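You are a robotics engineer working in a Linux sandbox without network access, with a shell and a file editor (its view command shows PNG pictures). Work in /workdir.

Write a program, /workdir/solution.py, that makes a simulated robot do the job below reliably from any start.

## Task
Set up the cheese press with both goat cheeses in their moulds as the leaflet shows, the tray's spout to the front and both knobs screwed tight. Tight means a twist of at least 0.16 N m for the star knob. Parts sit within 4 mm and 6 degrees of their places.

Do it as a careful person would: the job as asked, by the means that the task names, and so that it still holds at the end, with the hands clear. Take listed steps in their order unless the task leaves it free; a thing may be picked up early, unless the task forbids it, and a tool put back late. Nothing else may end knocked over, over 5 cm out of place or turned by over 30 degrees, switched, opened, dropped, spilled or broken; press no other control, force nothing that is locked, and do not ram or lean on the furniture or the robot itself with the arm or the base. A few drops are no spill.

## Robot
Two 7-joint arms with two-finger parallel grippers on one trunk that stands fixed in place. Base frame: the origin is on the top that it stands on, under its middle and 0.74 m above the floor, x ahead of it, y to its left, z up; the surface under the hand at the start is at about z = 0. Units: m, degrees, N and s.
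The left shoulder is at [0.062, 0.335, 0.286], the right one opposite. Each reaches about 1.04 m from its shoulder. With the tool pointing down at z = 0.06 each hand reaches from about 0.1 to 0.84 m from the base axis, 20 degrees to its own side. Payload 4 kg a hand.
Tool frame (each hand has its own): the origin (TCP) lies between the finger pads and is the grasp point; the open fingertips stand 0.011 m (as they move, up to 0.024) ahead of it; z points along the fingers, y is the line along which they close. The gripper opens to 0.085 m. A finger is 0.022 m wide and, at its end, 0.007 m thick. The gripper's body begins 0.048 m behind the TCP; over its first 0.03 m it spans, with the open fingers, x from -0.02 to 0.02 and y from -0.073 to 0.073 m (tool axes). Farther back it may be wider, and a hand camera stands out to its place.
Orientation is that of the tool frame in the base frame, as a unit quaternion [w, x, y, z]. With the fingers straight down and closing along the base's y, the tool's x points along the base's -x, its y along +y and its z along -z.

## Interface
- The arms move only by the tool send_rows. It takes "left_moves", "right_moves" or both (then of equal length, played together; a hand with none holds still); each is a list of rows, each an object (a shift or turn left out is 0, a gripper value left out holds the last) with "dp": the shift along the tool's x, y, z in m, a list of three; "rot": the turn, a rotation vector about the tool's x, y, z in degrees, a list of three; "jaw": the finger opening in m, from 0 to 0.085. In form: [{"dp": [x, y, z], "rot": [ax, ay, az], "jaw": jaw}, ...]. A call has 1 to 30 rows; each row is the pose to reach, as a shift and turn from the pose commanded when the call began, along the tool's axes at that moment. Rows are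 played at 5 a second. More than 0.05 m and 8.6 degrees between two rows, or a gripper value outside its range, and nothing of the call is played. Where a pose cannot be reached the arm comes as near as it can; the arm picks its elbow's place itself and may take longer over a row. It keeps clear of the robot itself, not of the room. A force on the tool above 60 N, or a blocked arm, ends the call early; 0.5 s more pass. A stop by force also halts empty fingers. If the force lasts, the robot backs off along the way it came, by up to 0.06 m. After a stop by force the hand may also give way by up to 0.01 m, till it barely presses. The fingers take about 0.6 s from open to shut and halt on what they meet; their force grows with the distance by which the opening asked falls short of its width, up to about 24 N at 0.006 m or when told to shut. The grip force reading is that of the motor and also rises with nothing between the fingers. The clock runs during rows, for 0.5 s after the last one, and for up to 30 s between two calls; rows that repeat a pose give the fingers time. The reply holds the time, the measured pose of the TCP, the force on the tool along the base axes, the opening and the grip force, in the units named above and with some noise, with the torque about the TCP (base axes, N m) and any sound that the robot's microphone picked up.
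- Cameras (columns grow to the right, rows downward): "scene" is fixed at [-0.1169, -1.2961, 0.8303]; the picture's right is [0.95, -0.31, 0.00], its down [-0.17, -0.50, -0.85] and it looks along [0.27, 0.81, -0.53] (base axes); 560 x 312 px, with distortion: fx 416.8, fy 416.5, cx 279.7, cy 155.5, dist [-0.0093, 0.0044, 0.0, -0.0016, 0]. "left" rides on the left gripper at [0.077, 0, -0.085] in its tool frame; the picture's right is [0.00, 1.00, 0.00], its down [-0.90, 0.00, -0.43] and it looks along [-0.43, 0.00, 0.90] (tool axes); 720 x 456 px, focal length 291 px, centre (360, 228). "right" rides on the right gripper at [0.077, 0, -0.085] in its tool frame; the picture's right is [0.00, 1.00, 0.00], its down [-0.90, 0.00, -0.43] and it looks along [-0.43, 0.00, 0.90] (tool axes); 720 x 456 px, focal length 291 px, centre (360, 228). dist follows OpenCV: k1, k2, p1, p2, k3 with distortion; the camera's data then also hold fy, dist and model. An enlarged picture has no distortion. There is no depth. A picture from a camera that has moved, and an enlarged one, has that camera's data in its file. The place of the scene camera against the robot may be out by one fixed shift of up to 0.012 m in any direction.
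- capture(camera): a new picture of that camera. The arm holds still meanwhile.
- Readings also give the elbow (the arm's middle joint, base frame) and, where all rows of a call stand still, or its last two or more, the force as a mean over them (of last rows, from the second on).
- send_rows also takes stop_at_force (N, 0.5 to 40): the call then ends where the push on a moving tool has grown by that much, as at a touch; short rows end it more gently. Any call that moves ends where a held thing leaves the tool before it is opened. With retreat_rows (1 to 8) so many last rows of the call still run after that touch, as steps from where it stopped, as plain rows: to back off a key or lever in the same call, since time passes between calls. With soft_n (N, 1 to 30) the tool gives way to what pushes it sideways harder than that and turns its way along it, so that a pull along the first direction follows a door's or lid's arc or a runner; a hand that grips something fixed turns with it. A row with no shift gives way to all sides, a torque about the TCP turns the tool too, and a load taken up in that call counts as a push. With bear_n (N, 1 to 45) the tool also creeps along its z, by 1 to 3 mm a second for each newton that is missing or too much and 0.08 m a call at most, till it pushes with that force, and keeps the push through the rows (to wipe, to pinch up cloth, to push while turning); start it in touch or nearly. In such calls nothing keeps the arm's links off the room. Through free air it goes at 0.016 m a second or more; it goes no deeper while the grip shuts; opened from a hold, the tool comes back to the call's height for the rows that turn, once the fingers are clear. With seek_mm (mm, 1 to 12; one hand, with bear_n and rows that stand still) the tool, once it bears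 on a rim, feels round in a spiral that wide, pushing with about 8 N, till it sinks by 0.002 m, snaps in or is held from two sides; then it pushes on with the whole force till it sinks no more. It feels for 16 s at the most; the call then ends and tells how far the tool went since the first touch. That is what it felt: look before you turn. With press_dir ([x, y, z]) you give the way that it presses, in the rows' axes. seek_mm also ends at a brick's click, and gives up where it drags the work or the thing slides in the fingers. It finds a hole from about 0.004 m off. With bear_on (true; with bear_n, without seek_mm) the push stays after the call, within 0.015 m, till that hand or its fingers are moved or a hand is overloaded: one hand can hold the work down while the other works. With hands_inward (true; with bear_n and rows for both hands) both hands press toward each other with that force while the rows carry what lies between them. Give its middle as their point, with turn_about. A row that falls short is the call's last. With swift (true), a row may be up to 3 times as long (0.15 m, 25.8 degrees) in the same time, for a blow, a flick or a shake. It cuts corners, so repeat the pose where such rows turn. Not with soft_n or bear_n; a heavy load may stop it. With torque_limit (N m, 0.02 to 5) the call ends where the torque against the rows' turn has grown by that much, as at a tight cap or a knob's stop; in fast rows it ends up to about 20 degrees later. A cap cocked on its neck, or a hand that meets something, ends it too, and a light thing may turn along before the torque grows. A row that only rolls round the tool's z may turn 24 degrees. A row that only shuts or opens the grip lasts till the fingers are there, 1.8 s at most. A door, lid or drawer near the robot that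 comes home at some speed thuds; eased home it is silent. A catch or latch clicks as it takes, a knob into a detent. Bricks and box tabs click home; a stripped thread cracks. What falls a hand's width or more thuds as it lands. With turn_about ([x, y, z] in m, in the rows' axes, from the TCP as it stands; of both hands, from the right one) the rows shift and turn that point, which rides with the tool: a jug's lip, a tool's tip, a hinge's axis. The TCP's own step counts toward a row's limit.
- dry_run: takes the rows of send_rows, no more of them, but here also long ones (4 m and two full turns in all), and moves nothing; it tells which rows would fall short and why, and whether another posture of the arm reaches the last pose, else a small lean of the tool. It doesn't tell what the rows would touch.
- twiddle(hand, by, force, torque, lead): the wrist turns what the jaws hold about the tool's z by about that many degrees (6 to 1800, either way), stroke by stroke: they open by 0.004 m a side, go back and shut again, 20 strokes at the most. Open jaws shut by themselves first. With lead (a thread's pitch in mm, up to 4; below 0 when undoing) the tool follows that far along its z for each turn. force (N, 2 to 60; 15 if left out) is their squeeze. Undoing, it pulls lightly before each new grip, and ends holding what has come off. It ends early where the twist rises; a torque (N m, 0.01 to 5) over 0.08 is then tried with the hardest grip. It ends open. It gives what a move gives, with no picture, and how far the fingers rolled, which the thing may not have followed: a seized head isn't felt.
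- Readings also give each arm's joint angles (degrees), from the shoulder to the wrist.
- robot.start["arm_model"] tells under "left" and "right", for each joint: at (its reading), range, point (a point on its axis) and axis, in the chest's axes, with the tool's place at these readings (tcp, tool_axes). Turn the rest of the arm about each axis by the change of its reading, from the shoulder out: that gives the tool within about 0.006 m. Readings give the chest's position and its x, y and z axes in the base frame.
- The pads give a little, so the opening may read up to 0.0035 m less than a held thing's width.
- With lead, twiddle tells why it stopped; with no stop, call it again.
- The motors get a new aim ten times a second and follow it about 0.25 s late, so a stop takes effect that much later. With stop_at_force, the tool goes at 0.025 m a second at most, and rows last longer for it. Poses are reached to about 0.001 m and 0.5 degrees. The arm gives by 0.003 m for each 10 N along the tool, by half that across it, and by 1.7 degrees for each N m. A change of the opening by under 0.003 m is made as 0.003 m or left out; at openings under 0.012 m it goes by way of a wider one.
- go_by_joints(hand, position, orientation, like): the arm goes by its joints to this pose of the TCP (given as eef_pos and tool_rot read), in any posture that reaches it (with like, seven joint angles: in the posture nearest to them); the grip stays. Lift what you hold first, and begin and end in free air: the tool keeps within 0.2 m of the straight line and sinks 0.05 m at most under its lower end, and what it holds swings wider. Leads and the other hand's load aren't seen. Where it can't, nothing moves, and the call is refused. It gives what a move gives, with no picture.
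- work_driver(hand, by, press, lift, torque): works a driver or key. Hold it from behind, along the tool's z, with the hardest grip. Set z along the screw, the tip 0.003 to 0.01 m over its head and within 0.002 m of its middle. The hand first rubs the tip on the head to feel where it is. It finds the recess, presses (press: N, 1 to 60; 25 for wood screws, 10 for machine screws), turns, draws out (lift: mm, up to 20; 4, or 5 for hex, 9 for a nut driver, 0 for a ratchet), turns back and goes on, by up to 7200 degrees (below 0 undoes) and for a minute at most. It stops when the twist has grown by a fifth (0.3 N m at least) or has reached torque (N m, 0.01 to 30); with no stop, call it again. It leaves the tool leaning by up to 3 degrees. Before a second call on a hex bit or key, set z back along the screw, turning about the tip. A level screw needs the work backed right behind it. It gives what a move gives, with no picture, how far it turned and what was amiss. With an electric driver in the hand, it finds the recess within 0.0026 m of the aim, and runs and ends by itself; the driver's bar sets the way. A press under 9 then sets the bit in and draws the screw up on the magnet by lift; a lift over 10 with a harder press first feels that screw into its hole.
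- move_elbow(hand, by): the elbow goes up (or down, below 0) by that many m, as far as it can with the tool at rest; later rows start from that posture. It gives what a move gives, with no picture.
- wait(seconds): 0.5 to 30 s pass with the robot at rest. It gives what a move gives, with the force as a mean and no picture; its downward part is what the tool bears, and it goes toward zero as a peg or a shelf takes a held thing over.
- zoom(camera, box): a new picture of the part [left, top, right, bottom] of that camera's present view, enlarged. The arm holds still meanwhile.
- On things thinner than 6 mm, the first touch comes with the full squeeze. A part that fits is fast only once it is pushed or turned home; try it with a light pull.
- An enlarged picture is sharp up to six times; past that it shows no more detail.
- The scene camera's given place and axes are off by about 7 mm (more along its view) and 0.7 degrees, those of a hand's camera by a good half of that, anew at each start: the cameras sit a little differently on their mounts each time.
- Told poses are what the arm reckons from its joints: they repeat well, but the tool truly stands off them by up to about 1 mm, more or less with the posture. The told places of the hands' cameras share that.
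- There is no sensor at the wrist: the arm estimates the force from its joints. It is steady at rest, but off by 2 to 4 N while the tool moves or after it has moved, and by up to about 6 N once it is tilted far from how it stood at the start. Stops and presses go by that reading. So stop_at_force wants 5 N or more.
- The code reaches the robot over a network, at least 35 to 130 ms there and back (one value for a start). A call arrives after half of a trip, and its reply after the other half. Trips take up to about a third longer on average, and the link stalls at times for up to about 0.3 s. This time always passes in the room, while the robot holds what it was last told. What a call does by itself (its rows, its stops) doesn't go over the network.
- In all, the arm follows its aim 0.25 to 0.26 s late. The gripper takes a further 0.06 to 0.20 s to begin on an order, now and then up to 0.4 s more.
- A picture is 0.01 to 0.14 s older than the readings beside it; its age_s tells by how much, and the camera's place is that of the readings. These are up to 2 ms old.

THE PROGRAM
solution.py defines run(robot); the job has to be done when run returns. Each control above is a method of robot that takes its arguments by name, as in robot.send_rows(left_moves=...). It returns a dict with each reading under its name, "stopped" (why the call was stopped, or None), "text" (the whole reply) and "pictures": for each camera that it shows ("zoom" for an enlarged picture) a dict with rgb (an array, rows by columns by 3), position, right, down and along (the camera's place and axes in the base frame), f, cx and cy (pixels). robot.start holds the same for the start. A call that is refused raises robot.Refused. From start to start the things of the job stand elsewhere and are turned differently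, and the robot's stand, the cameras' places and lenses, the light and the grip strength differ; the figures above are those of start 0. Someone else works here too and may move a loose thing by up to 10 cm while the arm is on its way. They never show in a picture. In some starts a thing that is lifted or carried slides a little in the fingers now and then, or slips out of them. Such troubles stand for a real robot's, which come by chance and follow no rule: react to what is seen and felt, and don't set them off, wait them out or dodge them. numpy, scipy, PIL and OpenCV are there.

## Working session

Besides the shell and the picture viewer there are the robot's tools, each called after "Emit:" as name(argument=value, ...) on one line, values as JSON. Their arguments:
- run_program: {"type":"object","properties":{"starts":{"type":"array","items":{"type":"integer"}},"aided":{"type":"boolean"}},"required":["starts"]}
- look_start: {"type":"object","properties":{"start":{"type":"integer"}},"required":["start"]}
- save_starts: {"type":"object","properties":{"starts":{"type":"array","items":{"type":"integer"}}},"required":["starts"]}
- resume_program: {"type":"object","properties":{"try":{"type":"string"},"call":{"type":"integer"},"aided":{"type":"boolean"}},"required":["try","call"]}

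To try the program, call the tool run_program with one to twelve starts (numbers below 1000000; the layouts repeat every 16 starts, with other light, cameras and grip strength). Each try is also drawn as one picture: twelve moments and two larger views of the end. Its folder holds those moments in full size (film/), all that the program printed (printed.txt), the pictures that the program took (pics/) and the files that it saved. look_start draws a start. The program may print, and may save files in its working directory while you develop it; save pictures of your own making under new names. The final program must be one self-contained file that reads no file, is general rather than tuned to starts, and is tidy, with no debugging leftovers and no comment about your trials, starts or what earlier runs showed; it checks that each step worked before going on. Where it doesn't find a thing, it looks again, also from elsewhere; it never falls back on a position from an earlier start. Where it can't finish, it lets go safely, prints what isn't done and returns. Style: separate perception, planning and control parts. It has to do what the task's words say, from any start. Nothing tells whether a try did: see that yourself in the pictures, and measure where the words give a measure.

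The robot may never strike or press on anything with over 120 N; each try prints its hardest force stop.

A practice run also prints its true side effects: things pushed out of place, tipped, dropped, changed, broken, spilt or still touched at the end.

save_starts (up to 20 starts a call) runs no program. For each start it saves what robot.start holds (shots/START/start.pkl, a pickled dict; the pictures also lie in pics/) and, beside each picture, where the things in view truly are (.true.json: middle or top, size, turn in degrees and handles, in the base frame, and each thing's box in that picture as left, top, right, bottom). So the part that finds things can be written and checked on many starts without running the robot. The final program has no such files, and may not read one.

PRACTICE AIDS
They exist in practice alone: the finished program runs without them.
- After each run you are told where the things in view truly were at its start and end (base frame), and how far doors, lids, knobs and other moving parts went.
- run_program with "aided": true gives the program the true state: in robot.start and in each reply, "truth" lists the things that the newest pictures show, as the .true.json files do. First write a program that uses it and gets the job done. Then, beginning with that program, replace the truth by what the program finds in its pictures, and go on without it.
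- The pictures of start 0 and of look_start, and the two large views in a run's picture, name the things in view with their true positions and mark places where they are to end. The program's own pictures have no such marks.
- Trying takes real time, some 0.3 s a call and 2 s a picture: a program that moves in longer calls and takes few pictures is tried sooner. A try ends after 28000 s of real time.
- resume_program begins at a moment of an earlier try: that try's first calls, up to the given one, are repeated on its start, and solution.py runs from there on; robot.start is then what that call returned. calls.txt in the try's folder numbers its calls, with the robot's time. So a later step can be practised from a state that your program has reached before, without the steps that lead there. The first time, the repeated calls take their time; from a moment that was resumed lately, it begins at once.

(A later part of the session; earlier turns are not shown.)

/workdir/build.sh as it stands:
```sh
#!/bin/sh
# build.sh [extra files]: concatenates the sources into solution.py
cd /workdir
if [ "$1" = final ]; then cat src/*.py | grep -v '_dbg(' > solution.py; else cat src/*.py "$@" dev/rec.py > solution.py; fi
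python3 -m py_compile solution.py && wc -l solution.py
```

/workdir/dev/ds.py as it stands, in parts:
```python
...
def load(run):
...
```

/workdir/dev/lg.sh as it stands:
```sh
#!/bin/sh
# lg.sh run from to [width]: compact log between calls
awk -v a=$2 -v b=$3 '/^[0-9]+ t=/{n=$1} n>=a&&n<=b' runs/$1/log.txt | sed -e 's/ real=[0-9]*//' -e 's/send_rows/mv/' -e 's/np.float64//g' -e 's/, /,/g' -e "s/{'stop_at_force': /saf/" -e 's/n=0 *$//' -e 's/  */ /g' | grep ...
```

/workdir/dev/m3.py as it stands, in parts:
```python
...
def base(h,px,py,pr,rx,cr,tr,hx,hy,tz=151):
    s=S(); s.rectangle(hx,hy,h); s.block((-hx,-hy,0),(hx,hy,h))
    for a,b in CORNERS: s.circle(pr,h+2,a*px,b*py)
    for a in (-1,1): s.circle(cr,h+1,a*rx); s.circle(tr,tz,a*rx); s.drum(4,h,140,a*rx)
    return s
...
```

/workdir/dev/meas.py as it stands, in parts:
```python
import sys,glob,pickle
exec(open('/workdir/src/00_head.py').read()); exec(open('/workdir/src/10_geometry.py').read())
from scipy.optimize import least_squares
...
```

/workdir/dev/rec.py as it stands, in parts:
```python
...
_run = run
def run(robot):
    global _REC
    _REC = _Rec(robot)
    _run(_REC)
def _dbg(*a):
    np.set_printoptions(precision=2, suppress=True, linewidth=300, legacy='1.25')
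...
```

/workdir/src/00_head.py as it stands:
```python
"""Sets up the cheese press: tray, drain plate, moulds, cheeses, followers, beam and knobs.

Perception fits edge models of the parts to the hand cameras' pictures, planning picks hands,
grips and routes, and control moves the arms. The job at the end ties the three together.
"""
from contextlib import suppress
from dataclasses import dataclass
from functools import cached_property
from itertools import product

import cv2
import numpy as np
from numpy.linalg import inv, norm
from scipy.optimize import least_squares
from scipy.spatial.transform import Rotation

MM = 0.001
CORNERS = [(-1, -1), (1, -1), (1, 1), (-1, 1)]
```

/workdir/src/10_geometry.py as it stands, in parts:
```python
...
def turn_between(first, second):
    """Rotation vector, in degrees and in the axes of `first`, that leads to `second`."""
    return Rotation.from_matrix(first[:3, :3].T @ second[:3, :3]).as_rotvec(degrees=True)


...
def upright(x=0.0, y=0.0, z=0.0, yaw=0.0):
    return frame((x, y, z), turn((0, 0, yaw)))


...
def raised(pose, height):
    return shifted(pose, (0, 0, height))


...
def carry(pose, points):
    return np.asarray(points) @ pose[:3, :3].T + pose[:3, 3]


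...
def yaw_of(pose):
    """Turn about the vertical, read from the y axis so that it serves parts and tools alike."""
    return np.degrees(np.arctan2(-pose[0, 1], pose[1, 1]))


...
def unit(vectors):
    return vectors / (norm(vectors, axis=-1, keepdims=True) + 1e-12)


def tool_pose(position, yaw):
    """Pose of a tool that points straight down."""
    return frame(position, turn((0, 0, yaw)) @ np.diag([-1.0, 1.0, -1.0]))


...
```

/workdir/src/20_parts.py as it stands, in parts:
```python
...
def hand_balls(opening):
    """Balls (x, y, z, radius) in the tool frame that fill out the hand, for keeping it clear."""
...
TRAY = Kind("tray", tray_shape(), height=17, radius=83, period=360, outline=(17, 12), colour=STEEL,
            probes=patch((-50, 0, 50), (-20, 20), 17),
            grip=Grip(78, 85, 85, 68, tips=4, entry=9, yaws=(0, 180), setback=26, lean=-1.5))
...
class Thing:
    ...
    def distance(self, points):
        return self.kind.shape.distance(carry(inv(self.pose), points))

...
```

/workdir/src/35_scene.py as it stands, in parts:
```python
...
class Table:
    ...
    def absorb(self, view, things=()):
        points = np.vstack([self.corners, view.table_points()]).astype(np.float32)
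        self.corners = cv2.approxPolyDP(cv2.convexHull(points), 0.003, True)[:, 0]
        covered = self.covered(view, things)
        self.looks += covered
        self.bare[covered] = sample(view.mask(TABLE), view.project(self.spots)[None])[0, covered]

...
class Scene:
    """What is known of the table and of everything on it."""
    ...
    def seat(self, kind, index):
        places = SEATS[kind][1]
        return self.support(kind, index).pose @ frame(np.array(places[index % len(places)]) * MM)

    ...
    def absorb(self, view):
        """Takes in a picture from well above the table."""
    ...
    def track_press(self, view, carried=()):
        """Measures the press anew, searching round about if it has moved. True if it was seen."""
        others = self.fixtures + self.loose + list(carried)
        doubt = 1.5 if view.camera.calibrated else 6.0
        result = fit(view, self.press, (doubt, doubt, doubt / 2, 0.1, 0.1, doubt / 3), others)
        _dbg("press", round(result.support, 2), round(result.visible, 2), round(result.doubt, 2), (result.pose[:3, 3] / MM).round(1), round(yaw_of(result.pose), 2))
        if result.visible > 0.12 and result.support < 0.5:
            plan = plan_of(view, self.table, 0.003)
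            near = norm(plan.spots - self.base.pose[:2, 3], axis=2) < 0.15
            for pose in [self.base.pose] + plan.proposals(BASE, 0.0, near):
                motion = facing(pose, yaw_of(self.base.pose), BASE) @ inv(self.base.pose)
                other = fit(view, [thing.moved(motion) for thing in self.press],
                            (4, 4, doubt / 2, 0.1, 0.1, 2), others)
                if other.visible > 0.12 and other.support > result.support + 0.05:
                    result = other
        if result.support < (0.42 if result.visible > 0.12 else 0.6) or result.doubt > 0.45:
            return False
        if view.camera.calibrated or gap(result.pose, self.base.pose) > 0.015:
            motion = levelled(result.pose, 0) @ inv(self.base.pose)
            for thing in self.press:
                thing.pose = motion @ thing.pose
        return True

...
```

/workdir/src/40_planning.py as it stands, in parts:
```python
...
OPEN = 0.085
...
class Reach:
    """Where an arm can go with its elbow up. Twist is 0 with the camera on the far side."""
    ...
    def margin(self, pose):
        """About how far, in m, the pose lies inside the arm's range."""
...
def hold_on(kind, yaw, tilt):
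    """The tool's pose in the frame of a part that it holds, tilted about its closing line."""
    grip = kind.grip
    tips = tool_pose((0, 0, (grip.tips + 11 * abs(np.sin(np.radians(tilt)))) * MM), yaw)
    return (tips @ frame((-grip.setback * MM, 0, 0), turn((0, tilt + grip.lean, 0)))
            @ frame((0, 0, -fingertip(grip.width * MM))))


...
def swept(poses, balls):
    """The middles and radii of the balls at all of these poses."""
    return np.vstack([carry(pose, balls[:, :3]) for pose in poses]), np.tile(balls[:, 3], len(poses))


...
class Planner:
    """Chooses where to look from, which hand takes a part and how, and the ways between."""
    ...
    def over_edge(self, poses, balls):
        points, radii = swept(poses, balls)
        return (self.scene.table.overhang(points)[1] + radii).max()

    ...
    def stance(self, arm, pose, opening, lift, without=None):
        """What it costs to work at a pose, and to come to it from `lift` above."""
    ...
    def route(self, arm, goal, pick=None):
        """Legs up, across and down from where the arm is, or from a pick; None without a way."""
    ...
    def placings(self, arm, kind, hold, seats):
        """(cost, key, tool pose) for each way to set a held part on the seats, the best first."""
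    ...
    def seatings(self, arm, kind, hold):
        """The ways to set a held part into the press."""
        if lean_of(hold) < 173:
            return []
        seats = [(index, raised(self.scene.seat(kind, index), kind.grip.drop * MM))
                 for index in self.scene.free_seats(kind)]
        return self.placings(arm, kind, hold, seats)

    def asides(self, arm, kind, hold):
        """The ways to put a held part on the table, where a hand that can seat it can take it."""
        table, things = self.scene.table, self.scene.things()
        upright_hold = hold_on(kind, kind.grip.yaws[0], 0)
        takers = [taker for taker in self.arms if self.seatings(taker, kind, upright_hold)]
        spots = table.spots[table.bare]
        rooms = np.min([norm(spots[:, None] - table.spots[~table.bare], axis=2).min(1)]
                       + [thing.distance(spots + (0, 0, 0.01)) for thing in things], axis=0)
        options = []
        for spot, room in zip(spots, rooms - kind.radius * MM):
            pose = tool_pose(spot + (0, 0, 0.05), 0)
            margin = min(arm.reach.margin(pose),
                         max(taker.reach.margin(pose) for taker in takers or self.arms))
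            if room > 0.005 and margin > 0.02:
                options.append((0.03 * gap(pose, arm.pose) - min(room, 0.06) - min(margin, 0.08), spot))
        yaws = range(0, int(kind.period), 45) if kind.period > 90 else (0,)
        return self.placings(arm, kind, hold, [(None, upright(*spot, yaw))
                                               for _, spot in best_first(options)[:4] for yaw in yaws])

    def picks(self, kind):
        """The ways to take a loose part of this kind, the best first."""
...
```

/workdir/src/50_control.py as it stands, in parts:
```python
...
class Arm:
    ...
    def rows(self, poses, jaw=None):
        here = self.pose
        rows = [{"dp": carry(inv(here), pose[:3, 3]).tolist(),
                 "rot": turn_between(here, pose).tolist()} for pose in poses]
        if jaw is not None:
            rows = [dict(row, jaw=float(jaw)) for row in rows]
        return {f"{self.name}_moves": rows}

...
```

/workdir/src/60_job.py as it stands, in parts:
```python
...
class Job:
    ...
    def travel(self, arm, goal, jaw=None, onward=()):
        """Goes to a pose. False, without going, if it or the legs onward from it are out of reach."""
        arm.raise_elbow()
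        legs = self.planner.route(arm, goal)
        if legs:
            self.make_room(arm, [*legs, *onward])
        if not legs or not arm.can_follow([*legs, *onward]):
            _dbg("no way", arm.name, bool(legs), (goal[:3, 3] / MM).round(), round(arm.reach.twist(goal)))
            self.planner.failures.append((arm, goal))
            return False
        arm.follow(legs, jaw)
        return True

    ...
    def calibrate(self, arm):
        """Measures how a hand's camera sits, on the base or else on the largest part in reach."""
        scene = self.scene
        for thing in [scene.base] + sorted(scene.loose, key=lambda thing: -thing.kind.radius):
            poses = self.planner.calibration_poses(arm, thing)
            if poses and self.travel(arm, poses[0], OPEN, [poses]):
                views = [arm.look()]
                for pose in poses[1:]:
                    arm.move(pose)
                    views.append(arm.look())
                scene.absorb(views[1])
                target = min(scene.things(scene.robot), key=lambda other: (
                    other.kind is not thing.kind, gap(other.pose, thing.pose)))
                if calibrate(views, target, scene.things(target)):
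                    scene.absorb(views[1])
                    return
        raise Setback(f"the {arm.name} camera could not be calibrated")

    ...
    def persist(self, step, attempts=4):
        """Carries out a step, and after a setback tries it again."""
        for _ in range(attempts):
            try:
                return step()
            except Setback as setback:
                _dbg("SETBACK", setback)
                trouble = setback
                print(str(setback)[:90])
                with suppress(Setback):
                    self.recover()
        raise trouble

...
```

```bash
cd /workdir && cat > dev/replay.py <<'EOF'
exec(open('/workdir/dev/ds.py').read())
class FA:
    def __init__(s,st,name,cam):
        s.name=name; s.reach=Reach(st,name); s.camera=cam; s.load=None; s.pose=tool_pose(st[name+'_eef_pos'],0); s.opening=OPEN
    @property
    def twist(s): return s.reach.twist(s.pose)
def setup(run):
    st,cams,V=load(run); arms=[FA(st,h,cams[h]) for h in('left','right')]
    for m in re.finditer(r'(?m)^\d+ \S+ \S+ capture (.).*\n(?:   #.*\n)*?   # calibrated [a-z ]+ \d \[([^\]]*)\]',open(run+'/log.txt').read()):
        c=cams['left' if m[1]=='l' else 'right']; c.saved=np.array(m[2].split(),float)[:6]
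    sc=Scene([a.reach.shoulder for a in arms]); return st,cams,V,arms,sc,Planner(sc,arms)
def use_cal(cams):
    for c in cams.values():
        if hasattr(c,'saved'): c.correction=c.saved; c.calibrated=True
EOF
cat > /tmp/v.py <<'EOF'
exec(open('/workdir/dev/replay.py').read())
st,cams,V,arms,sc,P=setup('/workdir/runs/016_start10')
def _dbg(*a): pass
for k in (-1,0): sc.table.absorb(V[k])
for k in sorted(V):
    if k<14: sc.absorb(V[k])
use_cal(cams)
for k in (41,49): sc.absorb(V[k])
print(sc.table.corners, sc.base.pose)
a=arms[1]
for yaw in (0,180):
    hold=hold_on(TRAY,yaw,0); pose=sc.seat(TRAY,0)@hold
    col=[raised(pose,h) for h in np.linspace(0,.137,8)]
    pts,r=swept(col,hand_balls(.085))
    print(yaw,a.reach.twist(pose),a.reach.margin(pose),P.over_edge(col,hand_balls(.085)),(sc.base.distance(pts)-r).min(),P.stance(a,pose,.085,.137))
print([(round(p.cost,1),p.arm.name,yaw_of(p.hold),p.place is None) for p in P.picks(TRAY)[:6]])
EOF
python3 /tmp/v.py
```

```text
[[ 0.82 -0.8 ]
 [ 0.84 -0.52]
 [ 0.83 -0.04]
 [ 0.65  0.5 ]
 [ 0.14  0.5 ]
 [ 0.1   0.5 ]
 [ 0.02  0.3 ]
 [-0.05 -0.03]
 [-0.05 -0.77]
 [-0.04 -0.79]
 [ 0.11 -0.8 ]] [[-1.   -0.03  0.    0.57]
 [ 0.03 -1.    0.   -0.21]
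 [ 0.    0.    1.    0.  ]
 [ 0.    0.    0.    1.  ]]
0 -15.912599275747937 0.14515144206791492 -0.1847504624563873 0.005093618402139309 1.6665994253782221
180 165.1061786282565 0.142093387452066 -0.1856496880184726 0.0050936184021392016 inf
[(np.float64(1.3), 'right', np.float64(-0.0), False), (np.float64(6.5), 'right', np.float64(180.0), True), (np.float64(7.5), 'left', np.float64(-0.0), True), (np.float64(7.9), 'right', np.float64(180.0), True), (np.float64(7.9), 'right', np.float64(180.0), True), (np.float64(8.2), 'left', np.float64(180.0), True)]
```

```bash
cd /workdir && cat > dev/ed.py <<'EOF'
def sub(f, a, b):
    f='/workdir/src/'+f; s=open(f).read(); assert s.count(a)==1, (f,s.count(a),a); open(f,'w').write(s.replace(a,b))
EOF
python3 - <<'EOF'
exec(open('/workdir/dev/ed.py').read())
sub('35_scene.py',"""        if result.support < (0.42 if result.visible > 0.12 else 0.6) or result.doubt > 0.45:
            return False
""","""        if result.support < 0.42 or (result.visible < 0.12
                                     and (result.support < 0.6 or result.doubt > 0.5)):
            return False
""")
sub('60_job.py',"OPEN, [poses]):","OPEN, pairwise(poses)):")
sub('60_job.py',"""        legs = self.planner.route(arm, goal)
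        if legs:""","""        legs, onward = self.planner.route(arm, goal), list(onward)
        if legs:""")
sub('00_head.py',"import product","import pairwise, product")
sub('50_control.py',"""        here = self.pose
        rows = [{"dp": carry(inv(here), pose[:3, 3]).tolist(),
                 "rot": turn_between(here, pose).tolist()} for pose in poses]
""","""        here, rows, last = self.pose, [], np.zeros(3)
        for pose in poses:
            short = turn_between(here, pose)
            last = min(short, short - 360 * unit(short), key=lambda way: norm(way - last))
            rows.append({"dp": carry(inv(here), pose[:3, 3]).tolist(), "rot": last.tolist()})
""")
sub('40_planning.py',"""        upright_hold = hold_on(kind, kind.grip.yaws[0], 0)
        takers = [taker for taker in self.arms if self.seatings(taker, kind, upright_hold)]
""","""        regrips = list(product(self.arms, [hold_on(kind, yaw, 0) for yaw in kind.grip.yaws]))
        regrips = [(taker, regrip) for taker, regrip in regrips
                   if self.seatings(taker, kind, regrip)] or regrips
""")
sub('40_planning.py',"""            margin = min(arm.reach.margin(pose),
                         max(taker.reach.margin(pose) for taker in takers or self.arms))
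""","""            margin = min(arm.reach.margin(pose), max(taker.reach.margin(pose) for taker, _ in regrips))
""")
sub('40_planning.py',"""        return self.placings(arm, kind, hold, [(None, upright(*spot, yaw))
                                               for _, spot in best_first(options)[:4] for yaw in yaws])
""","""        seats = [[(None, upright(*spot, yaw))] for _, spot in best_first(options)[:4] for yaw in yaws]
        return best_first(
            (cost + onward, None, pose) for seat in seats
            for onward, _, _ in best_first(way for taker, regrip in regrips
                                           for way in self.placings(taker, kind, regrip, seat))[:1]
            for cost, _, pose in self.placings(arm, kind, hold, seat))
""")
EOF
./build.sh; python3 dev/t4.py 0 4 13 14; for s in 0 1 3 4 7 8 13; do grep "fall short" runs/016_start$s/log.txt | cut -c1-230 | grep -v "joint 6, 7" | head -3; done
```

```text
2083 solution.py
0 11s face193 lcal1 rcal1 ~10 tr:r2.4/t2 pl:r1.0 mo:l0.4 mo:r1.1 ch:r1.9 ch:r2.4 fo:r1.6 fo:r1.7 gap0.15 gap0.15 be:l3.0 kn:r9.6/t8>aside kn:r0.0 kn:r11.3/t16>aside kn:r0.1
4 11s face247 lcal0 rcal1 ~10 tr:r2.2/t2 pl:r1.7 mo:r1.3 gap0.18 gap0.18 mo:r2.1 ch:r1.8 ch:r1.9 fo:r1.6 fo:r1.7 be:r0.2 kn:r0.1 gap0.10 gap0.10 kn:l13.5/t8>aside kn:r0.4
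13 11s face174 lcal0 rcal1 ~10 tr:r2.2/t2 pl:r1.5 mo:r0.2 gap0.19 gap0.19 mo:r2.0 ch:r1.9 ch:r1.9 fo:r1.6 gap0.15 gap0.15 fo:l10.5>aside fo:r1.7 be:r0.3 kn:r0.4 kn:r2.0
14 13s face155 lcal1 rcal1 ~10 tr:l1.9/t2 pl:l0.8 mo:l0.3 mo:r1.4 ch:r1.9 ch:r1.9 fo:r1.6 fo:r11.1/t16>aside fo:r1.5 gap0.11 gap0.13 be:l3.0 kn:r0.1 kn:l9.7>aside kn:r0.5
```

```bash
cd /workdir && python3 - <<'EOF'
exec(open('/workdir/dev/ed.py').read())
sub('60_job.py',"                print(str(setback)[:90])\n","")
s=open('dev/rec.py').read()
s=s.replace("""    _run(_REC)
""","""    try: _run(_REC)
    except _Enough: print('aborted')
    print('setbacks:', _SB)
class _Enough(BaseException): pass
_SB = []
""")
s+="""    if a[0] == 'SETBACK':
        _SB.append(f'{_REC.n}:' + str(a[1]).replace('the ', '')[-42:])
        if len(_SB) > 9: raise _Enough
"""
open('dev/rec.py','w').write(s)
EOF
./build.sh
```

```text
2089 solution.py
```

Emit:
run_program(starts=[0,1,3,4,7,8,10,13])

```text
start 0: the program ran to its end; ended at 1026 s after 437 calls; force stops 0; side effects: none; picture: runs/017_start0/film.png
truly, at the start (base frame, m): press base middle [0.321, -0.188, 0.076], turned 87.0 degrees; whey tray middle [0.406, 0.039, 0.009], turned -100.0 degrees; drain plate middle [0.495, -0.209, 0.014], turned -12.0 degrees; cheese mould middle [0.209, 0.083, 0.028], turned 110.0 degrees; fresh goat cheese middle [0.186, -0.569, 0.027], turned -97.0 degrees; wooden follower middle [0.384, -0.409, 0.022], turned 27.0 degrees; cheese mould middle [0.289, 0.177, 0.028], turned -61.0 degrees; fresh goat cheese middle [0.3, -0.602, 0.027], turned -97.0 degrees; wooden follower middle [0.506, -0.45, 0.022], turned 32.0 degrees; press beam middle [0.127, -0.19, 0.009], turned -144.0 degrees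; star knob middle [0.286, -0.401, 0.009], turned 161.0 degrees; star knob middle [0.202, -0.454, 0.009], turned -115.0 degrees; leaflet middle [0.612, 0.147, 0.133], turned -87.0 degrees
truly, at the end (base frame, m): press base middle [0.321, -0.188, 0.076], turned 87.0 degrees; whey tray middle [0.338, -0.189, 0.04], turned 87.0 degrees; drain plate middle [0.322, -0.189, 0.049], turned 87.0 degrees; cheese mould middle [0.324, -0.153, 0.069], turned 90.0 degrees; wooden follower middle [0.324, -0.153, 0.097], turned 95.0 degrees; cheese mould middle [0.32, -0.224, 0.069], turned 173.0 degrees; fresh goat cheese middle [0.321, -0.223, 0.058], turned -9.0 degrees; wooden follower middle [0.32, -0.224, 0.097], turned 88.0 degrees; press beam middle [0.322, -0.189, 0.128], turned -93.0 degrees; star knob middle [0.325, -0.103, 0.147], turned -93.0 degrees; star knob middle [0.317, -0.273, 0.147], turned 17.0 degrees
The press is set up and both knobs are tight.
setbacks: ['140:cheese is no longer there']

start 1: the program ran to its end; ended at 727 s after 389 calls; force stops 0; side effects: none; picture: runs/017_start1/film.png
truly, at the start (base frame, m): press base middle [0.361, 0.196, 0.076], turned -132.0 degrees; whey tray middle [0.586, 0.309, 0.009], turned 107.0 degrees; drain plate middle [0.456, 0.509, 0.014], turned -58.0 degrees; cheese mould middle [0.642, 0.538, 0.028], turned -128.0 degrees; fresh goat cheese middle [0.195, -0.101, 0.027], turned -70.0 degrees; wooden follower middle [0.083, 0.049, 0.022], turned -18.0 degrees; cheese mould middle [0.772, 0.365, 0.028], turned -124.0 degrees; fresh goat cheese middle [0.247, -0.181, 0.027], turned -136.0 degrees; wooden follower middle [0.509, 0.039, 0.022], turned 178.0 degrees;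 press beam middle [0.253, 0.34, 0.009], turned -171.0 degrees; star knob middle [0.251, 0.01, 0.009], turned 140.0 degrees; star knob middle [0.165, 0.012, 0.009], turned 60.0 degrees; small cheese board middle [0.215, -0.149, 0.005], turned -136.0 degrees
truly, at the end (base frame, m): press base middle [0.361, 0.196, 0.076], turned -132.0 degrees; whey tray middle [0.349, 0.207, 0.04], turned -132.0 degrees; drain plate middle [0.361, 0.196, 0.049], turned -132.0 degrees; cheese mould middle [0.384, 0.221, 0.069], turned -140.0 degrees; wooden follower middle [0.383, 0.221, 0.097], turned -15.0 degrees; cheese mould middle [0.339, 0.17, 0.069], turned 135.0 degrees; wooden follower middle [0.339, 0.169, 0.097], turned -165.0 degrees; press beam middle [0.361, 0.197, 0.128], turned 48.0 degrees; star knob middle [0.418, 0.259, 0.151], turned -47.0 degrees; star knob middle [0.304, 0.133, 0.15], turned 32.0 degrees; small cheese board middle [0.215, -0.149, 0.005], turned -136.0 degrees
Not done (the right arm fell short of a pose): knobs not tight.
setbacks: ['381:right arm fell short of a pose', '385:right arm fell short of a pose', '386:right arm fell short of a pose', '387:right arm fell short of a pose']

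start 3: the program ran to its end; ended at 781 s after 436 calls; force stops 0; side effects: none; picture: runs/017_start3/film.png
truly, at the start (base frame, m): press base middle [0.409, -0.125, 0.076], turned -93.0 degrees; whey tray middle [0.448, 0.111, 0.009], turned -83.0 degrees; drain plate middle [0.189, -0.046, 0.014], turned -22.0 degrees; cheese mould middle [0.312, 0.103, 0.028], turned -124.0 degrees; fresh goat cheese middle [0.274, -0.543, 0.027], turned -98.0 degrees; wooden follower middle [0.537, -0.122, 0.022], turned 63.0 degrees; cheese mould middle [0.319, 0.212, 0.028], turned -97.0 degrees; fresh goat cheese middle [0.363, -0.555, 0.027], turned -98.0 degrees; wooden follower middle [0.602, -0.361, 0.022], turned 134.0 degrees; press beam middle [0.224, -0.257, 0.009], turned 110.0 degrees; star knob middle [0.453, -0.297, 0.009], turned -59.0 degrees; star knob middle [0.465, -0.43, 0.009], turned -125.0 degrees; leaflet middle [0.684, 0.16, 0.133], turned -81.0 degrees; small cheese board middle [0.318, -0.549, 0.005], turned -98.0 degrees
truly, at the end (base frame, m): press base middle [0.409, -0.125, 0.076], turned -93.0 degrees; whey tray middle [0.392, -0.125, 0.04], turned -93.0 degrees; drain plate middle [0.409, -0.125, 0.049], turned 88.0 degrees; cheese mould middle [0.407, -0.16, 0.069], turned -175.0 degrees; wooden follower middle [0.412, -0.09, 0.097], turned 76.0 degrees; cheese mould middle [0.411, -0.09, 0.069], turned -129.0 degrees; wooden follower middle [0.407, -0.159, 0.097], turned -169.0 degrees; press beam middle [0.41, -0.126, 0.128], turned 87.0 degrees; star knob middle [0.405, -0.21, 0.149], turned -41.0 degrees; star knob middle [0.414, -0.04, 0.151], turned 83.0 degrees; small cheese board middle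 [0.318, -0.549, 0.005], turned -98.0 degrees
Not done (the right arm fell short of a pose): knobs not tight.
setbacks: ['49:t tool; commanded pose is now measured one', '92:t tool; commanded pose is now measured one', '419:a knob is out of reach', '430:right arm fell short of a pose', '434:right arm fell short of a pose', '435:right arm fell short of a pose']

start 4: the program ran to its end; ended at 514 s after 290 calls; force stops 0; side effects: none; picture: runs/017_start4/film.png
truly, at the start (base frame, m): press base middle [0.502, -0.291, 0.076], turned 177.0 degrees; whey tray middle [0.444, 0.082, 0.009], turned -78.0 degrees; cheese mould middle [0.231, 0.261, 0.028], turned -150.0 degrees; fresh goat cheese middle [0.291, -0.489, 0.027], turned -149.0 degrees; wooden follower middle [0.442, -0.575, 0.022], turned 0.0 degrees; cheese mould middle [0.441, 0.255, 0.028], turned 75.0 degrees; fresh goat cheese middle [0.395, -0.485, 0.027], turned -90.0 degrees; wooden follower middle [0.414, -0.051, 0.022], turned 95.0 degrees; press beam middle [0.245, -0.108, 0.009], turned 103.0 degrees; star knob middle [0.413, -0.176, 0.009], turned -92.0 degrees; star knob middle [0.155, -0.321, 0.009], turned 62.0 degrees; leaflet middle [0.632, 0.174, 0.133], turned -90.0 degrees; small cheese board middle [0.35, -0.485, 0.005], turned -90.0 degrees
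truly, at the end (base frame, m): press base middle [0.502, -0.291, 0.076], turned 177.0 degrees; whey tray middle [0.502, -0.274, 0.04], turned 177.0 degrees; drain plate middle [0.501, -0.291, 0.049], turned -2.0 degrees; cheese mould middle [0.467, -0.29, 0.069], turned 103.0 degrees; wooden follower middle [0.468, -0.289, 0.097], turned 43.0 degrees; cheese mould middle [0.537, -0.293, 0.069], turned 26.0 degrees; wooden follower middle [0.537, -0.293, 0.097], turned 49.0 degrees; press beam middle [0.501, -0.291, 0.128], turned -2.0 degrees; star knob middle [0.587, -0.295, 0.151], turned -12.0 degrees; star knob middle [0.155, -0.321, 0.009], turned 62.0 degrees; small cheese board middle [0.35, -0.485, 0.005], turned -90.0 degrees
Not done (the left camera could not be calibrated): knob not fitted, knobs not tight.
setbacks: ['262:knob is no longer there', '289:left camera could not be calibrated', '289:left camera could not be calibrated', '289:left camera could not be calibrated', '289:left camera could not be calibrated']

start 7: the program ran to its end; ended at 771 s after 362 calls; force stops 0; side effects: none; picture: runs/017_start7/film.png
truly, at the start (base frame, m): press base middle [0.235, -0.158, 0.076], turned -110.0 degrees; whey tray middle [0.405, 0.05, 0.009], turned -89.0 degrees; drain plate middle [0.174, 0.077, 0.014], turned 96.0 degrees; cheese mould middle [0.28, 0.209, 0.028], turned 109.0 degrees; fresh goat cheese middle [0.369, -0.566, 0.027], turned -111.0 degrees; wooden follower middle [0.501, -0.321, 0.022], turned -159.0 degrees; cheese mould middle [0.294, 0.096, 0.028], turned -9.0 degrees; fresh goat cheese middle [0.453, -0.598, 0.027], turned -111.0 degrees; wooden follower middle [0.448, -0.412, 0.022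], turned -166.0 degrees; press beam middle [0.415, -0.223, 0.009], turned 87.0 degrees; star knob middle [0.306, -0.363, 0.009], turned -29.0 degrees; star knob middle [0.22, -0.405, 0.009], turned -103.0 degrees; leaflet middle [0.6, 0.183, 0.133], turned -93.0 degrees; small cheese board middle [0.411, -0.582, 0.005], turned -111.0 degrees
truly, at the end (base frame, m): press base middle [0.235, -0.158, 0.076], turned -110.0 degrees; whey tray middle [0.22, -0.152, 0.04], turned -111.0 degrees; drain plate middle [0.236, -0.157, 0.049], turned 70.0 degrees; cheese mould middle [0.223, -0.19, 0.069], turned 44.0 degrees; wooden follower middle [0.223, -0.19, 0.097], turned -135.0 degrees; cheese mould middle [0.249, -0.125, 0.069], turned -31.0 degrees; wooden follower middle [0.249, -0.125, 0.097], turned -112.0 degrees; press beam middle [0.235, -0.158, 0.128], turned 69.0 degrees; star knob middle [0.265, -0.078, 0.149], turned 55.0 degrees; star knob middle [0.205, -0.238, 0.147], turned 155.0 degrees; leaflet middle [0.6, 0.183, 0.133], turned -93.0 degrees
Not done (the right arm fell short of a pose): knobs not tight.
setbacks: ['332:right arm fell short of a pose', '358:right arm fell short of a pose', '359:right arm fell short of a pose', '360:right arm fell short of a pose', '361:right arm fell short of a pose']

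start 8: the program ran to its end; ended at 479 s after 388 calls; force stops 0; side effects: none; picture: runs/017_start8/film.png
truly, at the start (base frame, m): press base middle [0.386, 0.076, 0.076], turned -44.0 degrees; whey tray middle [0.579, 0.178, 0.009], turned -135.0 degrees; drain plate middle [0.426, 0.28, 0.014], turned -50.0 degrees; cheese mould middle [0.602, 0.447, 0.028], turned -126.0 degrees; fresh goat cheese middle [0.159, -0.198, 0.027], turned -121.0 degrees; wooden follower middle [0.444, -0.113, 0.022], turned -156.0 degrees; cheese mould middle [0.558, 0.307, 0.028], turned 51.0 degrees; fresh goat cheese middle [0.236, -0.244, 0.027], turned -121.0 degrees; wooden follower middle [-0.02, -0.152, 0.022], turned -153.0 degrees; press beam middle [0.167, 0.273, 0.009], turned 63.0 degrees; star knob middle [0.257, -0.054, 0.009], turned 111.0 degrees; star knob middle [0.213, 0.0, 0.009], turned 7.0 degrees; leaflet middle [0.736, 0.063, 0.133], turned -141.0 degrees; small cheese board middle [0.197, -0.221, 0.005], turned -121.0 degrees
truly, at the end (base frame, m): press base middle [0.386, 0.076, 0.076], turned -44.0 degrees; whey tray middle [0.376, 0.064, 0.04], turned -44.0 degrees; drain plate middle [0.387, 0.076, 0.049], turned -44.0 degrees; cheese mould middle [0.412, 0.052, 0.069], turned -171.0 degrees; wooden follower middle [0.412, 0.052, 0.097], turned -155.0 degrees; cheese mould middle [0.362, 0.101, 0.069], turned 6.0 degrees; wooden follower middle [0.362, 0.101, 0.097], turned -92.0 degrees; press beam middle [0.167, 0.273, 0.009], turned 63.0 degrees; star knob middle [0.257, -0.054, 0.009], turned 111.0 degrees; star knob middle [0.213, 0.0, 0.009], turned 7.0 degrees; leaflet middle [0.736, 0.063, 0.133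], turned -141.0 degrees
Not done (no beam was found within reach): beam not fitted, knob not fitted, knob not fitted, knobs not tight.
setbacks: ['315:no beam was found within reach', '339:no beam was found within reach', '363:no beam was found within reach', '387:no beam was found within reach']

start 10: the program ran to its end; ended at 464 s after 275 calls; force stops 0; side effects: none; picture: runs/017_start10/film.png
truly, at the start (base frame, m): press base middle [0.571, -0.203, 0.076], turned 179.0 degrees; whey tray middle [0.494, -0.008, 0.009], turned 76.0 degrees; drain plate middle [0.225, 0.171, 0.014], turned 119.0 degrees; cheese mould middle [0.343, 0.201, 0.028], turned -80.0 degrees; fresh goat cheese middle [0.308, -0.546, 0.027], turned 29.0 degrees; wooden follower middle [0.31, -0.369, 0.022], turned -164.0 degrees; cheese mould middle [0.457, 0.247, 0.028], turned -36.0 degrees; fresh goat cheese middle [0.38, -0.593, 0.027], turned -112.0 degrees; wooden follower middle [0.569, -0.374, 0.022], turned -159.0 degrees; press beam middle [0.251, -0.042, 0.009], turned -26.0 degrees; star knob middle [0.272, -0.241, 0.009], turned 42.0 degrees; star knob middle [0.406, -0.375, 0.009], turned -104.0 degrees; leaflet middle [0.697, 0.161, 0.133], turned -86.0 degrees
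truly, at the end (base frame, m): press base middle [0.571, -0.203, 0.076], turned 179.0 degrees; whey tray middle [0.572, -0.187, 0.04], turned 178.0 degrees; drain plate middle [0.572, -0.203, 0.049], turned 179.0 degrees; cheese mould middle [0.538, -0.202, 0.069], turned -109.0 degrees; wooden follower middle [0.607, -0.203, 0.097], turned -135.0 degrees; cheese mould middle [0.608, -0.203, 0.069], turned -98.0 degrees; wooden follower middle [0.538, -0.202, 0.097], turned -145.0 degrees; press beam middle [0.57, -0.203, 0.128], turned -1.0 degrees; star knob middle [0.272, -0.241, 0.009], turned 42.0 degrees; star knob middle [0.656, -0.205, 0.151], turned 99.0 degrees; leaflet middle [0.697, 0.161, 0.133], turned -86.0 degrees
Not done (the left camera could not be calibrated): knob not fitted, knobs not tight.
setbacks: ['82:mould is no longer there', '274:left camera could not be calibrated', '274:left camera could not be calibrated', '274:left camera could not be calibrated', '274:left camera could not be calibrated']

start 13: the program ran to its end; ended at 853 s after 393 calls; force stops 0; side effects: none; picture: runs/017_start13/film.png
truly, at the start (base frame, m): press base middle [0.555, -0.217, 0.076], turned -71.0 degrees; whey tray middle [0.453, 0.047, 0.009], turned 50.0 degrees; drain plate middle [0.18, 0.082, 0.014], turned -91.0 degrees; cheese mould middle [0.217, 0.226, 0.028], turned -85.0 degrees; wooden follower middle [0.155, -0.212, 0.022], turned 70.0 degrees; cheese mould middle [0.435, 0.194, 0.028], turned -91.0 degrees; fresh goat cheese middle [0.308, -0.538, 0.027], turned -58.0 degrees; wooden follower middle [0.492, -0.423, 0.022], turned 108.0 degrees; press beam middle [0.262, -0.125, 0.009], turned 78.0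 degrees; star knob middle [0.343, -0.308, 0.009], turned 41.0 degrees; star knob middle [0.296, -0.395, 0.009], turned 36.0 degrees; leaflet middle [0.688, 0.174, 0.133], turned -82.0 degrees; small cheese board middle [0.27, -0.562, 0.005], turned -58.0 degrees
truly, at the end (base frame, m): press base middle [0.555, -0.217, 0.076], turned -71.0 degrees; whey tray middle [0.54, -0.223, 0.04], turned -71.0 degrees; drain plate middle [0.556, -0.217, 0.049], turned -72.0 degrees; cheese mould middle [0.567, -0.251, 0.069], turned 158.0 degrees; wooden follower middle [0.568, -0.251, 0.097], turned -48.0 degrees; cheese mould middle [0.546, -0.184, 0.069], turned -69.0 degrees; wooden follower middle [0.546, -0.184, 0.097], turned 111.0 degrees; press beam middle [0.555, -0.217, 0.128], turned -71.0 degrees; star knob middle [0.583, -0.297, 0.148], turned -115.0 degrees; star knob middle [0.527, -0.137, 0.149], turned 120.0 degrees
Not done (the right arm fell short of a pose): knobs not tight.
setbacks: ['89:mould is no longer there', '386:right arm fell short of a pose', '390:right arm fell short of a pose', '391:right arm fell short of a pose', '392:right arm fell short of a pose']
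```

```bash
cd /workdir; n=$(grep twiddle runs/017_start0/log.txt | sed -n 2p | cut -d' ' -f1); dev/lg.sh 017_start0 $((n-2)) 440 330 | sed -e "s/{'by': //" -e "s/'torque': 0.25,'lead': 1.25}//" | grep -v capture | cut -c1-300
```

```text
365 t=632.5 mv r n=2 p=[316.1,-273.2,183.0] F=[0.7,0.2,0.5] T=-0.16 w=0.0355 g=21.1 j=[-3,5,-16,128,1,47,73]
366 t=634.1 mv r n=6 saf6} p=[316.5,-273.0,172.7] F=[-0.1,0.0,1.2] T=-0.14 w=0.0355 g=21.4 j=[-3,6,-16,129,2,45,72] stopped in row 5 (right hand): the force on the tool changed by as much as was asked; the commanded pose now lies on the row's line,as far along as the tool got
 # insert knob True 0.0 [-0.2 -0.6]
367 t=699.0 twiddle r n=0 1800.0, p=[316.2,-273.3,169.7] F=[0.2,0.4,0.7] T=-0.05 w=0.054 g=0.1 j=[18,6,6,130,0,44,-156] fingers rolled: 950.0 strokes: 6
368 t=700.2 mv r n=2 p=[316.2,-273.2,169.7] F=[0.3,0.4,0.9] T=-0.04 w=0.048 g=0.0 j=[18,6,6,130,0,44,-156]
369 t=701.4 mv r n=3 p=[316.4,-273.4,209.8] F=[1.0,-0.2,-0.9] T=-0.28 w=0.048 g=0.0 j=[19,1,6,126,0,53,-157]
 # press 0.71 0.27 0.12 [ 320.1 -189.2 0.8] 87.3
 # measure knob 0.89 1.0 1.0 [-1.2 0.1 -0.1] [-0.1 -0.1 -0.4]
372 t=707.4 mv r n=23 p=[15.5,-587.5,419.5] F=[1.1,-0.8,0.5] T=-0.16 w=0.048 g=0.0 j=[6,-36,53,93,29,108,-50]
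374 t=712.5 mv l n=22 p=[325.3,-104.1,209.1] F=[-1.2,1.0,-0.9] T=0.12 w=0.0564 g=0.1 j=[65,32,10,82,-6,67,32]
 # press 0.67 0.24 0.1 [ 321.3 -188.5 -0.3] 87.12
 # measure knob 0.87 1.0 1.0 [ 0.7 -1.3 -0.2] [0.1 0. 0.1]
376 t=714.1 mv l n=3 p=[325.2,-103.6,189.8] F=[-2.3,0.0,-0.4] T=-0.01 w=0.0564 g=0.0 j=[64,32,10,85,-6,63,32]
377 t=716.3 mv l n=8 saf8} p=[325.4,-103.5,169.2] F=[-1.5,1.2,0.1] T=0.14 w=0.0564 g=0.1 j=[64,34,9,86,-6,61,32]
378 t=717.3 mv l n=2 p=[325.5,-103.6,169.6] F=[-1.5,1.0,0.4] T=0.14 w=0.0564 g=0.0 j=[64,34,9,86,-6,61,32]
379 t=764.0 twiddle l n=0 540.0, p=[325.4,-102.7,168.3] F=[-0.4,0.9,-0.7] T=0.09 w=0.054 g=0.0 j=[53,34,-9,86,5,60,24] fingers rolled: 540.0 strokes: 5
380 t=765.4 mv l n=4 p=[324.8,-104.7,210.3] F=[-0.3,1.2,-1.1] T=0.06 w=0.054 g=0.0 j=[53,32,-9,81,5,67,23]
381 t=767.8 move_elbow r n=0 0.3} p=[15.6,-587.3,419.4] F=[0.2,-0.4,1.0] T=0.02 w=0.048 g=0.0 j=[-38,-14,46,94,10,96,-15] right hand out of reach,approached as far as the arm can: row 1
382 t=771.2 go_by_joints r n=0 {'position': [0.0156,-0.5873,0.4194],'orientation': [0.001,-0.643,0.765,0.002],'like': [-99.70231370221381,-13.5,0.0,93.5,0.0,96.0,-0.20183811262955942]} p=[15.1,-587.0,419.6] F=[0.1,-0.7,1.3] T=-0.08 w=0.048 g=0.0 j=[-94,-7,5,92,1,95,-1]
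384 t=775.3 mv l n=17 p=[227.7,131.8,418.9] F=[-1.0,0.6,-0.7] T=-0.05 w=0.054 g=0.1 j=[44,-7,-4,93,-1,95,2]
386 t=781.2 mv r n=26 p=[318.8,-272.6,210.6] F=[1.4,0.7,0.4] T=-0.01 w=0.0559 g=0.0 j=[-44,6,-59,123,6,54,-13]
 # press 0.59 0.36 0.08 [ 320.6 -188.6 -1.2] 86.94
 # measure knob 0.81 1.0 1.0 [ 1.3 0.1 -0. ] [0.1 0. 0.4]
388 t=782.9 mv r n=3 p=[316.7,-273.9,190.1] F=[1.2,0.0,0.3] T=-0.08 w=0.0559 g=0.1 j=[-41,9,-58,126,10,50,-16]
389 t=785.1 mv r n=8 saf8} p=[316.2,-273.9,169.9] F=[0.9,-0.7,0.2] T=0.01 w=0.0559 g=0.1 j=[-38,13,-58,128,15,46,-24]
390 t=786.1 mv r n=2 p=[316.5,-273.8,168.8] F=[1.4,0.2,0.3] T=0.02 w=0.0559 g=0.1 j=[-39,13,-58,129,15,45,-23]
391 t=832.7 twiddle r n=0 540.0, p=[316.9,-273.5,166.1] F=[0.4,-1.7,0.4] T=-0.19 w=0.054 g=0.0 j=[-12,8,-26,130,4,43,-10] fingers rolled: 540.0 strokes: 5
392 t=834.1 mv r n=4 p=[316.9,-272.5,210.4] F=[-0.3,-1.1,0.4] T=-0.26 w=0.054 g=0.1 j=[-13,2,-26,124,1,54,-7]
394 t=838.5 mv r n=18 p=[226.5,-528.9,420.3] F=[1.4,1.0,-0.2] T=-0.14 w=0.054 g=0.1 j=[-38,-8,10,93,1,95,-2]
396 t=842.6 mv l n=17 p=[326.8,-103.3,209.7] F=[-1.5,0.9,-0.4] T=0.25 w=0.0571 g=0.2 j=[51,32,-11,82,7,67,22]
 # press 0.77 0.23 0.1 [ 321.3 -188.3 -1.1] 87.1
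 # measure knob 0.84 1.0 1.0 [ 0.2 0.4 -1.3] [ 0.2 -0.2 -0.5]
398 t=844.2 mv l n=3 p=[324.8,-103.6,188.5] F=[-1.6,0.9,-1.9] T=0.0 w=0.0571 g=0.0 j=[52,33,-12,84,7,63,22]
399 t=846.4 mv l n=8 saf8} p=[325.4,-104.3,168.4] F=[-0.7,0.7,-1.0] T=0.02 w=0.0571 g=0.0 j=[52,35,-11,85,8,60,22]
400 t=847.4 mv l n=2 p=[326.0,-103.1,168.5] F=[-1.3,1.6,-2.0] T=0.0 w=0.0571 g=0.1 j=[51,35,-12,86,7,60,22]
401 t=848.4 mv l n=2 p=[325.5,-104.2,168.5] F=[-0.8,0.0,-2.1] T=-0.08 w=0.0571 g=0.1 j=[52,35,-11,85,8,60,21]
402 t=849.4 mv l n=2 p=[325.8,-103.3,167.6] F=[-1.1,0.4,-2.0] T=0.01 w=0.0571 g=0.2 j=[52,35,-11,86,8,60,22]
403 t=895.9 twiddle l n=0 540.0, p=[325.2,-102.7,166.3] F=[-1.6,1.7,-0.1] T=0.12 w=0.054 g=0.0 j=[48,36,-16,85,10,61,20] fingers rolled: 540.0 strokes: 5
404 t=897.3 mv l n=4 p=[324.5,-103.6,209.8] F=[-1.0,0.5,-0.4] T=-0.19 w=0.054 g=0.0 j=[48,33,-17,81,10,68,20]
406 t=901.5 mv l n=17 p=[226.0,130.6,419.2] F=[-0.6,0.2,-1.6] T=0.1 w=0.054 g=0.0 j=[37,-7,-11,92,-1,94,2]
408 t=905.8 mv r n=18 p=[316.7,-273.6,208.4] F=[-0.2,0.4,-0.8] T=0.0 w=0.0569 g=0.0 j=[-8,3,-21,124,1,54,-7]
 # press 0.64 0.35 0.08 [ 320.2 -188.4 -1.3] 87.12
 # measure knob 0.77 1.0 1.0 [-0.1 0.8 -0.8] [ 0.2 0. -0.1]
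410 t=907.6 mv r n=3 p=[316.8,-274.0,188.6] F=[-0.1,0.8,-0.9] T=-0.09 w=0.0569 g=0.0 j=[-8,5,-21,127,2,49,-8]
411 t=909.6 mv r n=7 saf8} p=[317.3,-273.0,169.1] F=[1.0,0.8,-0.3] T=0.07 w=0.0569 g=0.0 j=[-7,7,-21,129,4,44,-10]
412 t=910.6 mv r n=2 p=[317.3,-273.0,169.2] F=[1.1,0.9,-0.5] T=0.07 w=0.0569 g=0.0 j=[-7,7,-21,129,4,44,-10]
413 t=911.6 mv r n=2 p=[316.8,-274.2,168.7] F=[1.3,1.6,-0.4] T=-0.07 w=0.0569 g=0.1 j=[-8,7,-21,129,3,44,-9]
414 t=912.6 mv r n=2 p=[317.1,-273.0,168.6] F=[1.4,1.1,-0.6] T=-0.17 w=0.0569 g=0.0 j=[-7,7,-21,129,4,44,-10]
415 t=959.2 twiddle r n=0 540.0, p=[316.7,-273.1,166.9] F=[0.5,0.6,-0.9] T=-0.23 w=0.054 g=0.1 j=[2,6,-13,130,4,43,-10] fingers rolled: 540.0 strokes: 5
416 t=960.6 mv r n=4 p=[317.5,-273.5,210.1] F=[2.0,1.2,-0.8] T=-0.25 w=0.054 g=0.0 j=[1,2,-12,125,1,54,-7]
418 t=965.0 mv r n=18 p=[226.3,-529.8,418.8] F=[0.4,0.2,0.9] T=-0.11 w=0.054 g=0.0 j=[-25,-8,21,93,3,95,-4]
420 t=969.1 mv l n=17 p=[324.7,-103.8,207.7] F=[-0.5,0.8,-0.5] T=-0.03 w=0.0571 g=0.0 j=[47,33,-19,82,11,67,19]
 # press 0.74 0.24 0.1 [ 321.3 -188.4 -1.1] 87.12
 # measure knob 0.81 1.0 1.0 [ 0.2 0.2 -1.4] [ 0.3 -0.2 0.2]
422 t=970.8 mv l n=3 p=[325.7,-104.2,186.9] F=[-2.2,2.2,0.6] T=0.16 w=0.0571 g=0.0 j=[47,35,-19,83,12,64,18]
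423 t=973.0 mv l n=8 saf8} p=[325.1,-103.9,167.3] F=[-1.5,2.3,-0.9] T=0.01 w=0.0571 g=0.0 j=[47,36,-19,85,12,61,18]
424 t=974.0 mv l n=2 p=[325.6,-103.9,167.0] F=[-1.4,1.8,0.0] T=-0.14 w=0.0571 g=0.1 j=[47,36,-18,86,12,61,17]
425 t=988.5 twiddle l n=0 540.0, p=[326.0,-103.4,166.9] F=[-0.6,-0.3,-1.2] T=0.0 w=0.054 g=0.1 j=[36,40,-40,85,27,65,88] fingers rolled: 68.0 strokes: 3 stopped: the twist at the wrist rose to the torque asked for
426 t=991.7 mv l n=13 p=[324.1,-103.2,208.4] F=[-0.7,0.4,-0.3] T=-0.04 w=0.054 g=0.1 j=[46,33,-20,82,12,67,18]
428 t=995.9 mv l n=17 p=[226.3,130.3,420.4] F=[-0.5,1.3,-1.9] T=-0.13 w=0.054 g=0.0 j=[34,-7,-13,92,-2,95,3]
430 t=1000.2 mv r n=18 p=[317.5,-273.2,207.6] F=[2.6,-0.9,0.9] T=-0.07 w=0.0571 g=0.2 j=[2,2,-11,125,1,53,-6]
 # press 0.66 0.35 0.08 [ 320.5 -188.6 -0.8] 87.23
 # measure knob 0.76 1.0 1.0 [-0.2 0.1 -1.2] [0.3 0. 0.8]
432 t=1001.9 mv r n=3 p=[316.8,-273.7,188.3] F=[1.5,-1.0,0.4] T=-0.05 w=0.0571 g=0.0 j=[2,4,-11,127,1,49,-7]
433 t=1004.1 mv r n=8 saf8} p=[317.8,-273.6,168.1] F=[2.0,0.4,1.0] T=0.06 w=0.0571 g=0.1 j=[2,6,-11,130,2,44,-8]
434 t=1005.1 mv r n=2 p=[317.9,-273.4,167.2] F=[1.6,0.0,1.6] T=-0.01 w=0.0571 g=0.0 j=[2,7,-11,130,2,44,-7]
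435 t=1021.1 twiddle r n=0 540.0, p=[316.3,-273.2,166.7] F=[1.6,-0.7,1.1] T=-0.13 w=0.054 g=0.0 j=[9,6,-3,130,0,44,-70] fingers rolled: 114.0 strokes: 3 stopped: the twist at the wrist rose to the torque asked for
436 t=1023.9 mv r n=11 p=[318.0,-273.5,209.3] F=[0.4,0.1,1.4] T=-0.08 w=0.054 g=0.0 j=[5,2,-7,125,0,53,-6]
437 t=1025.7 mv r n=6 p=[317.3,-273.4,330.1] F=[0.3,-1.4,0.5] T=-0.18 w=0.054 g=0.1 j=[5,-6,-7,108,-1,78,-4]
```

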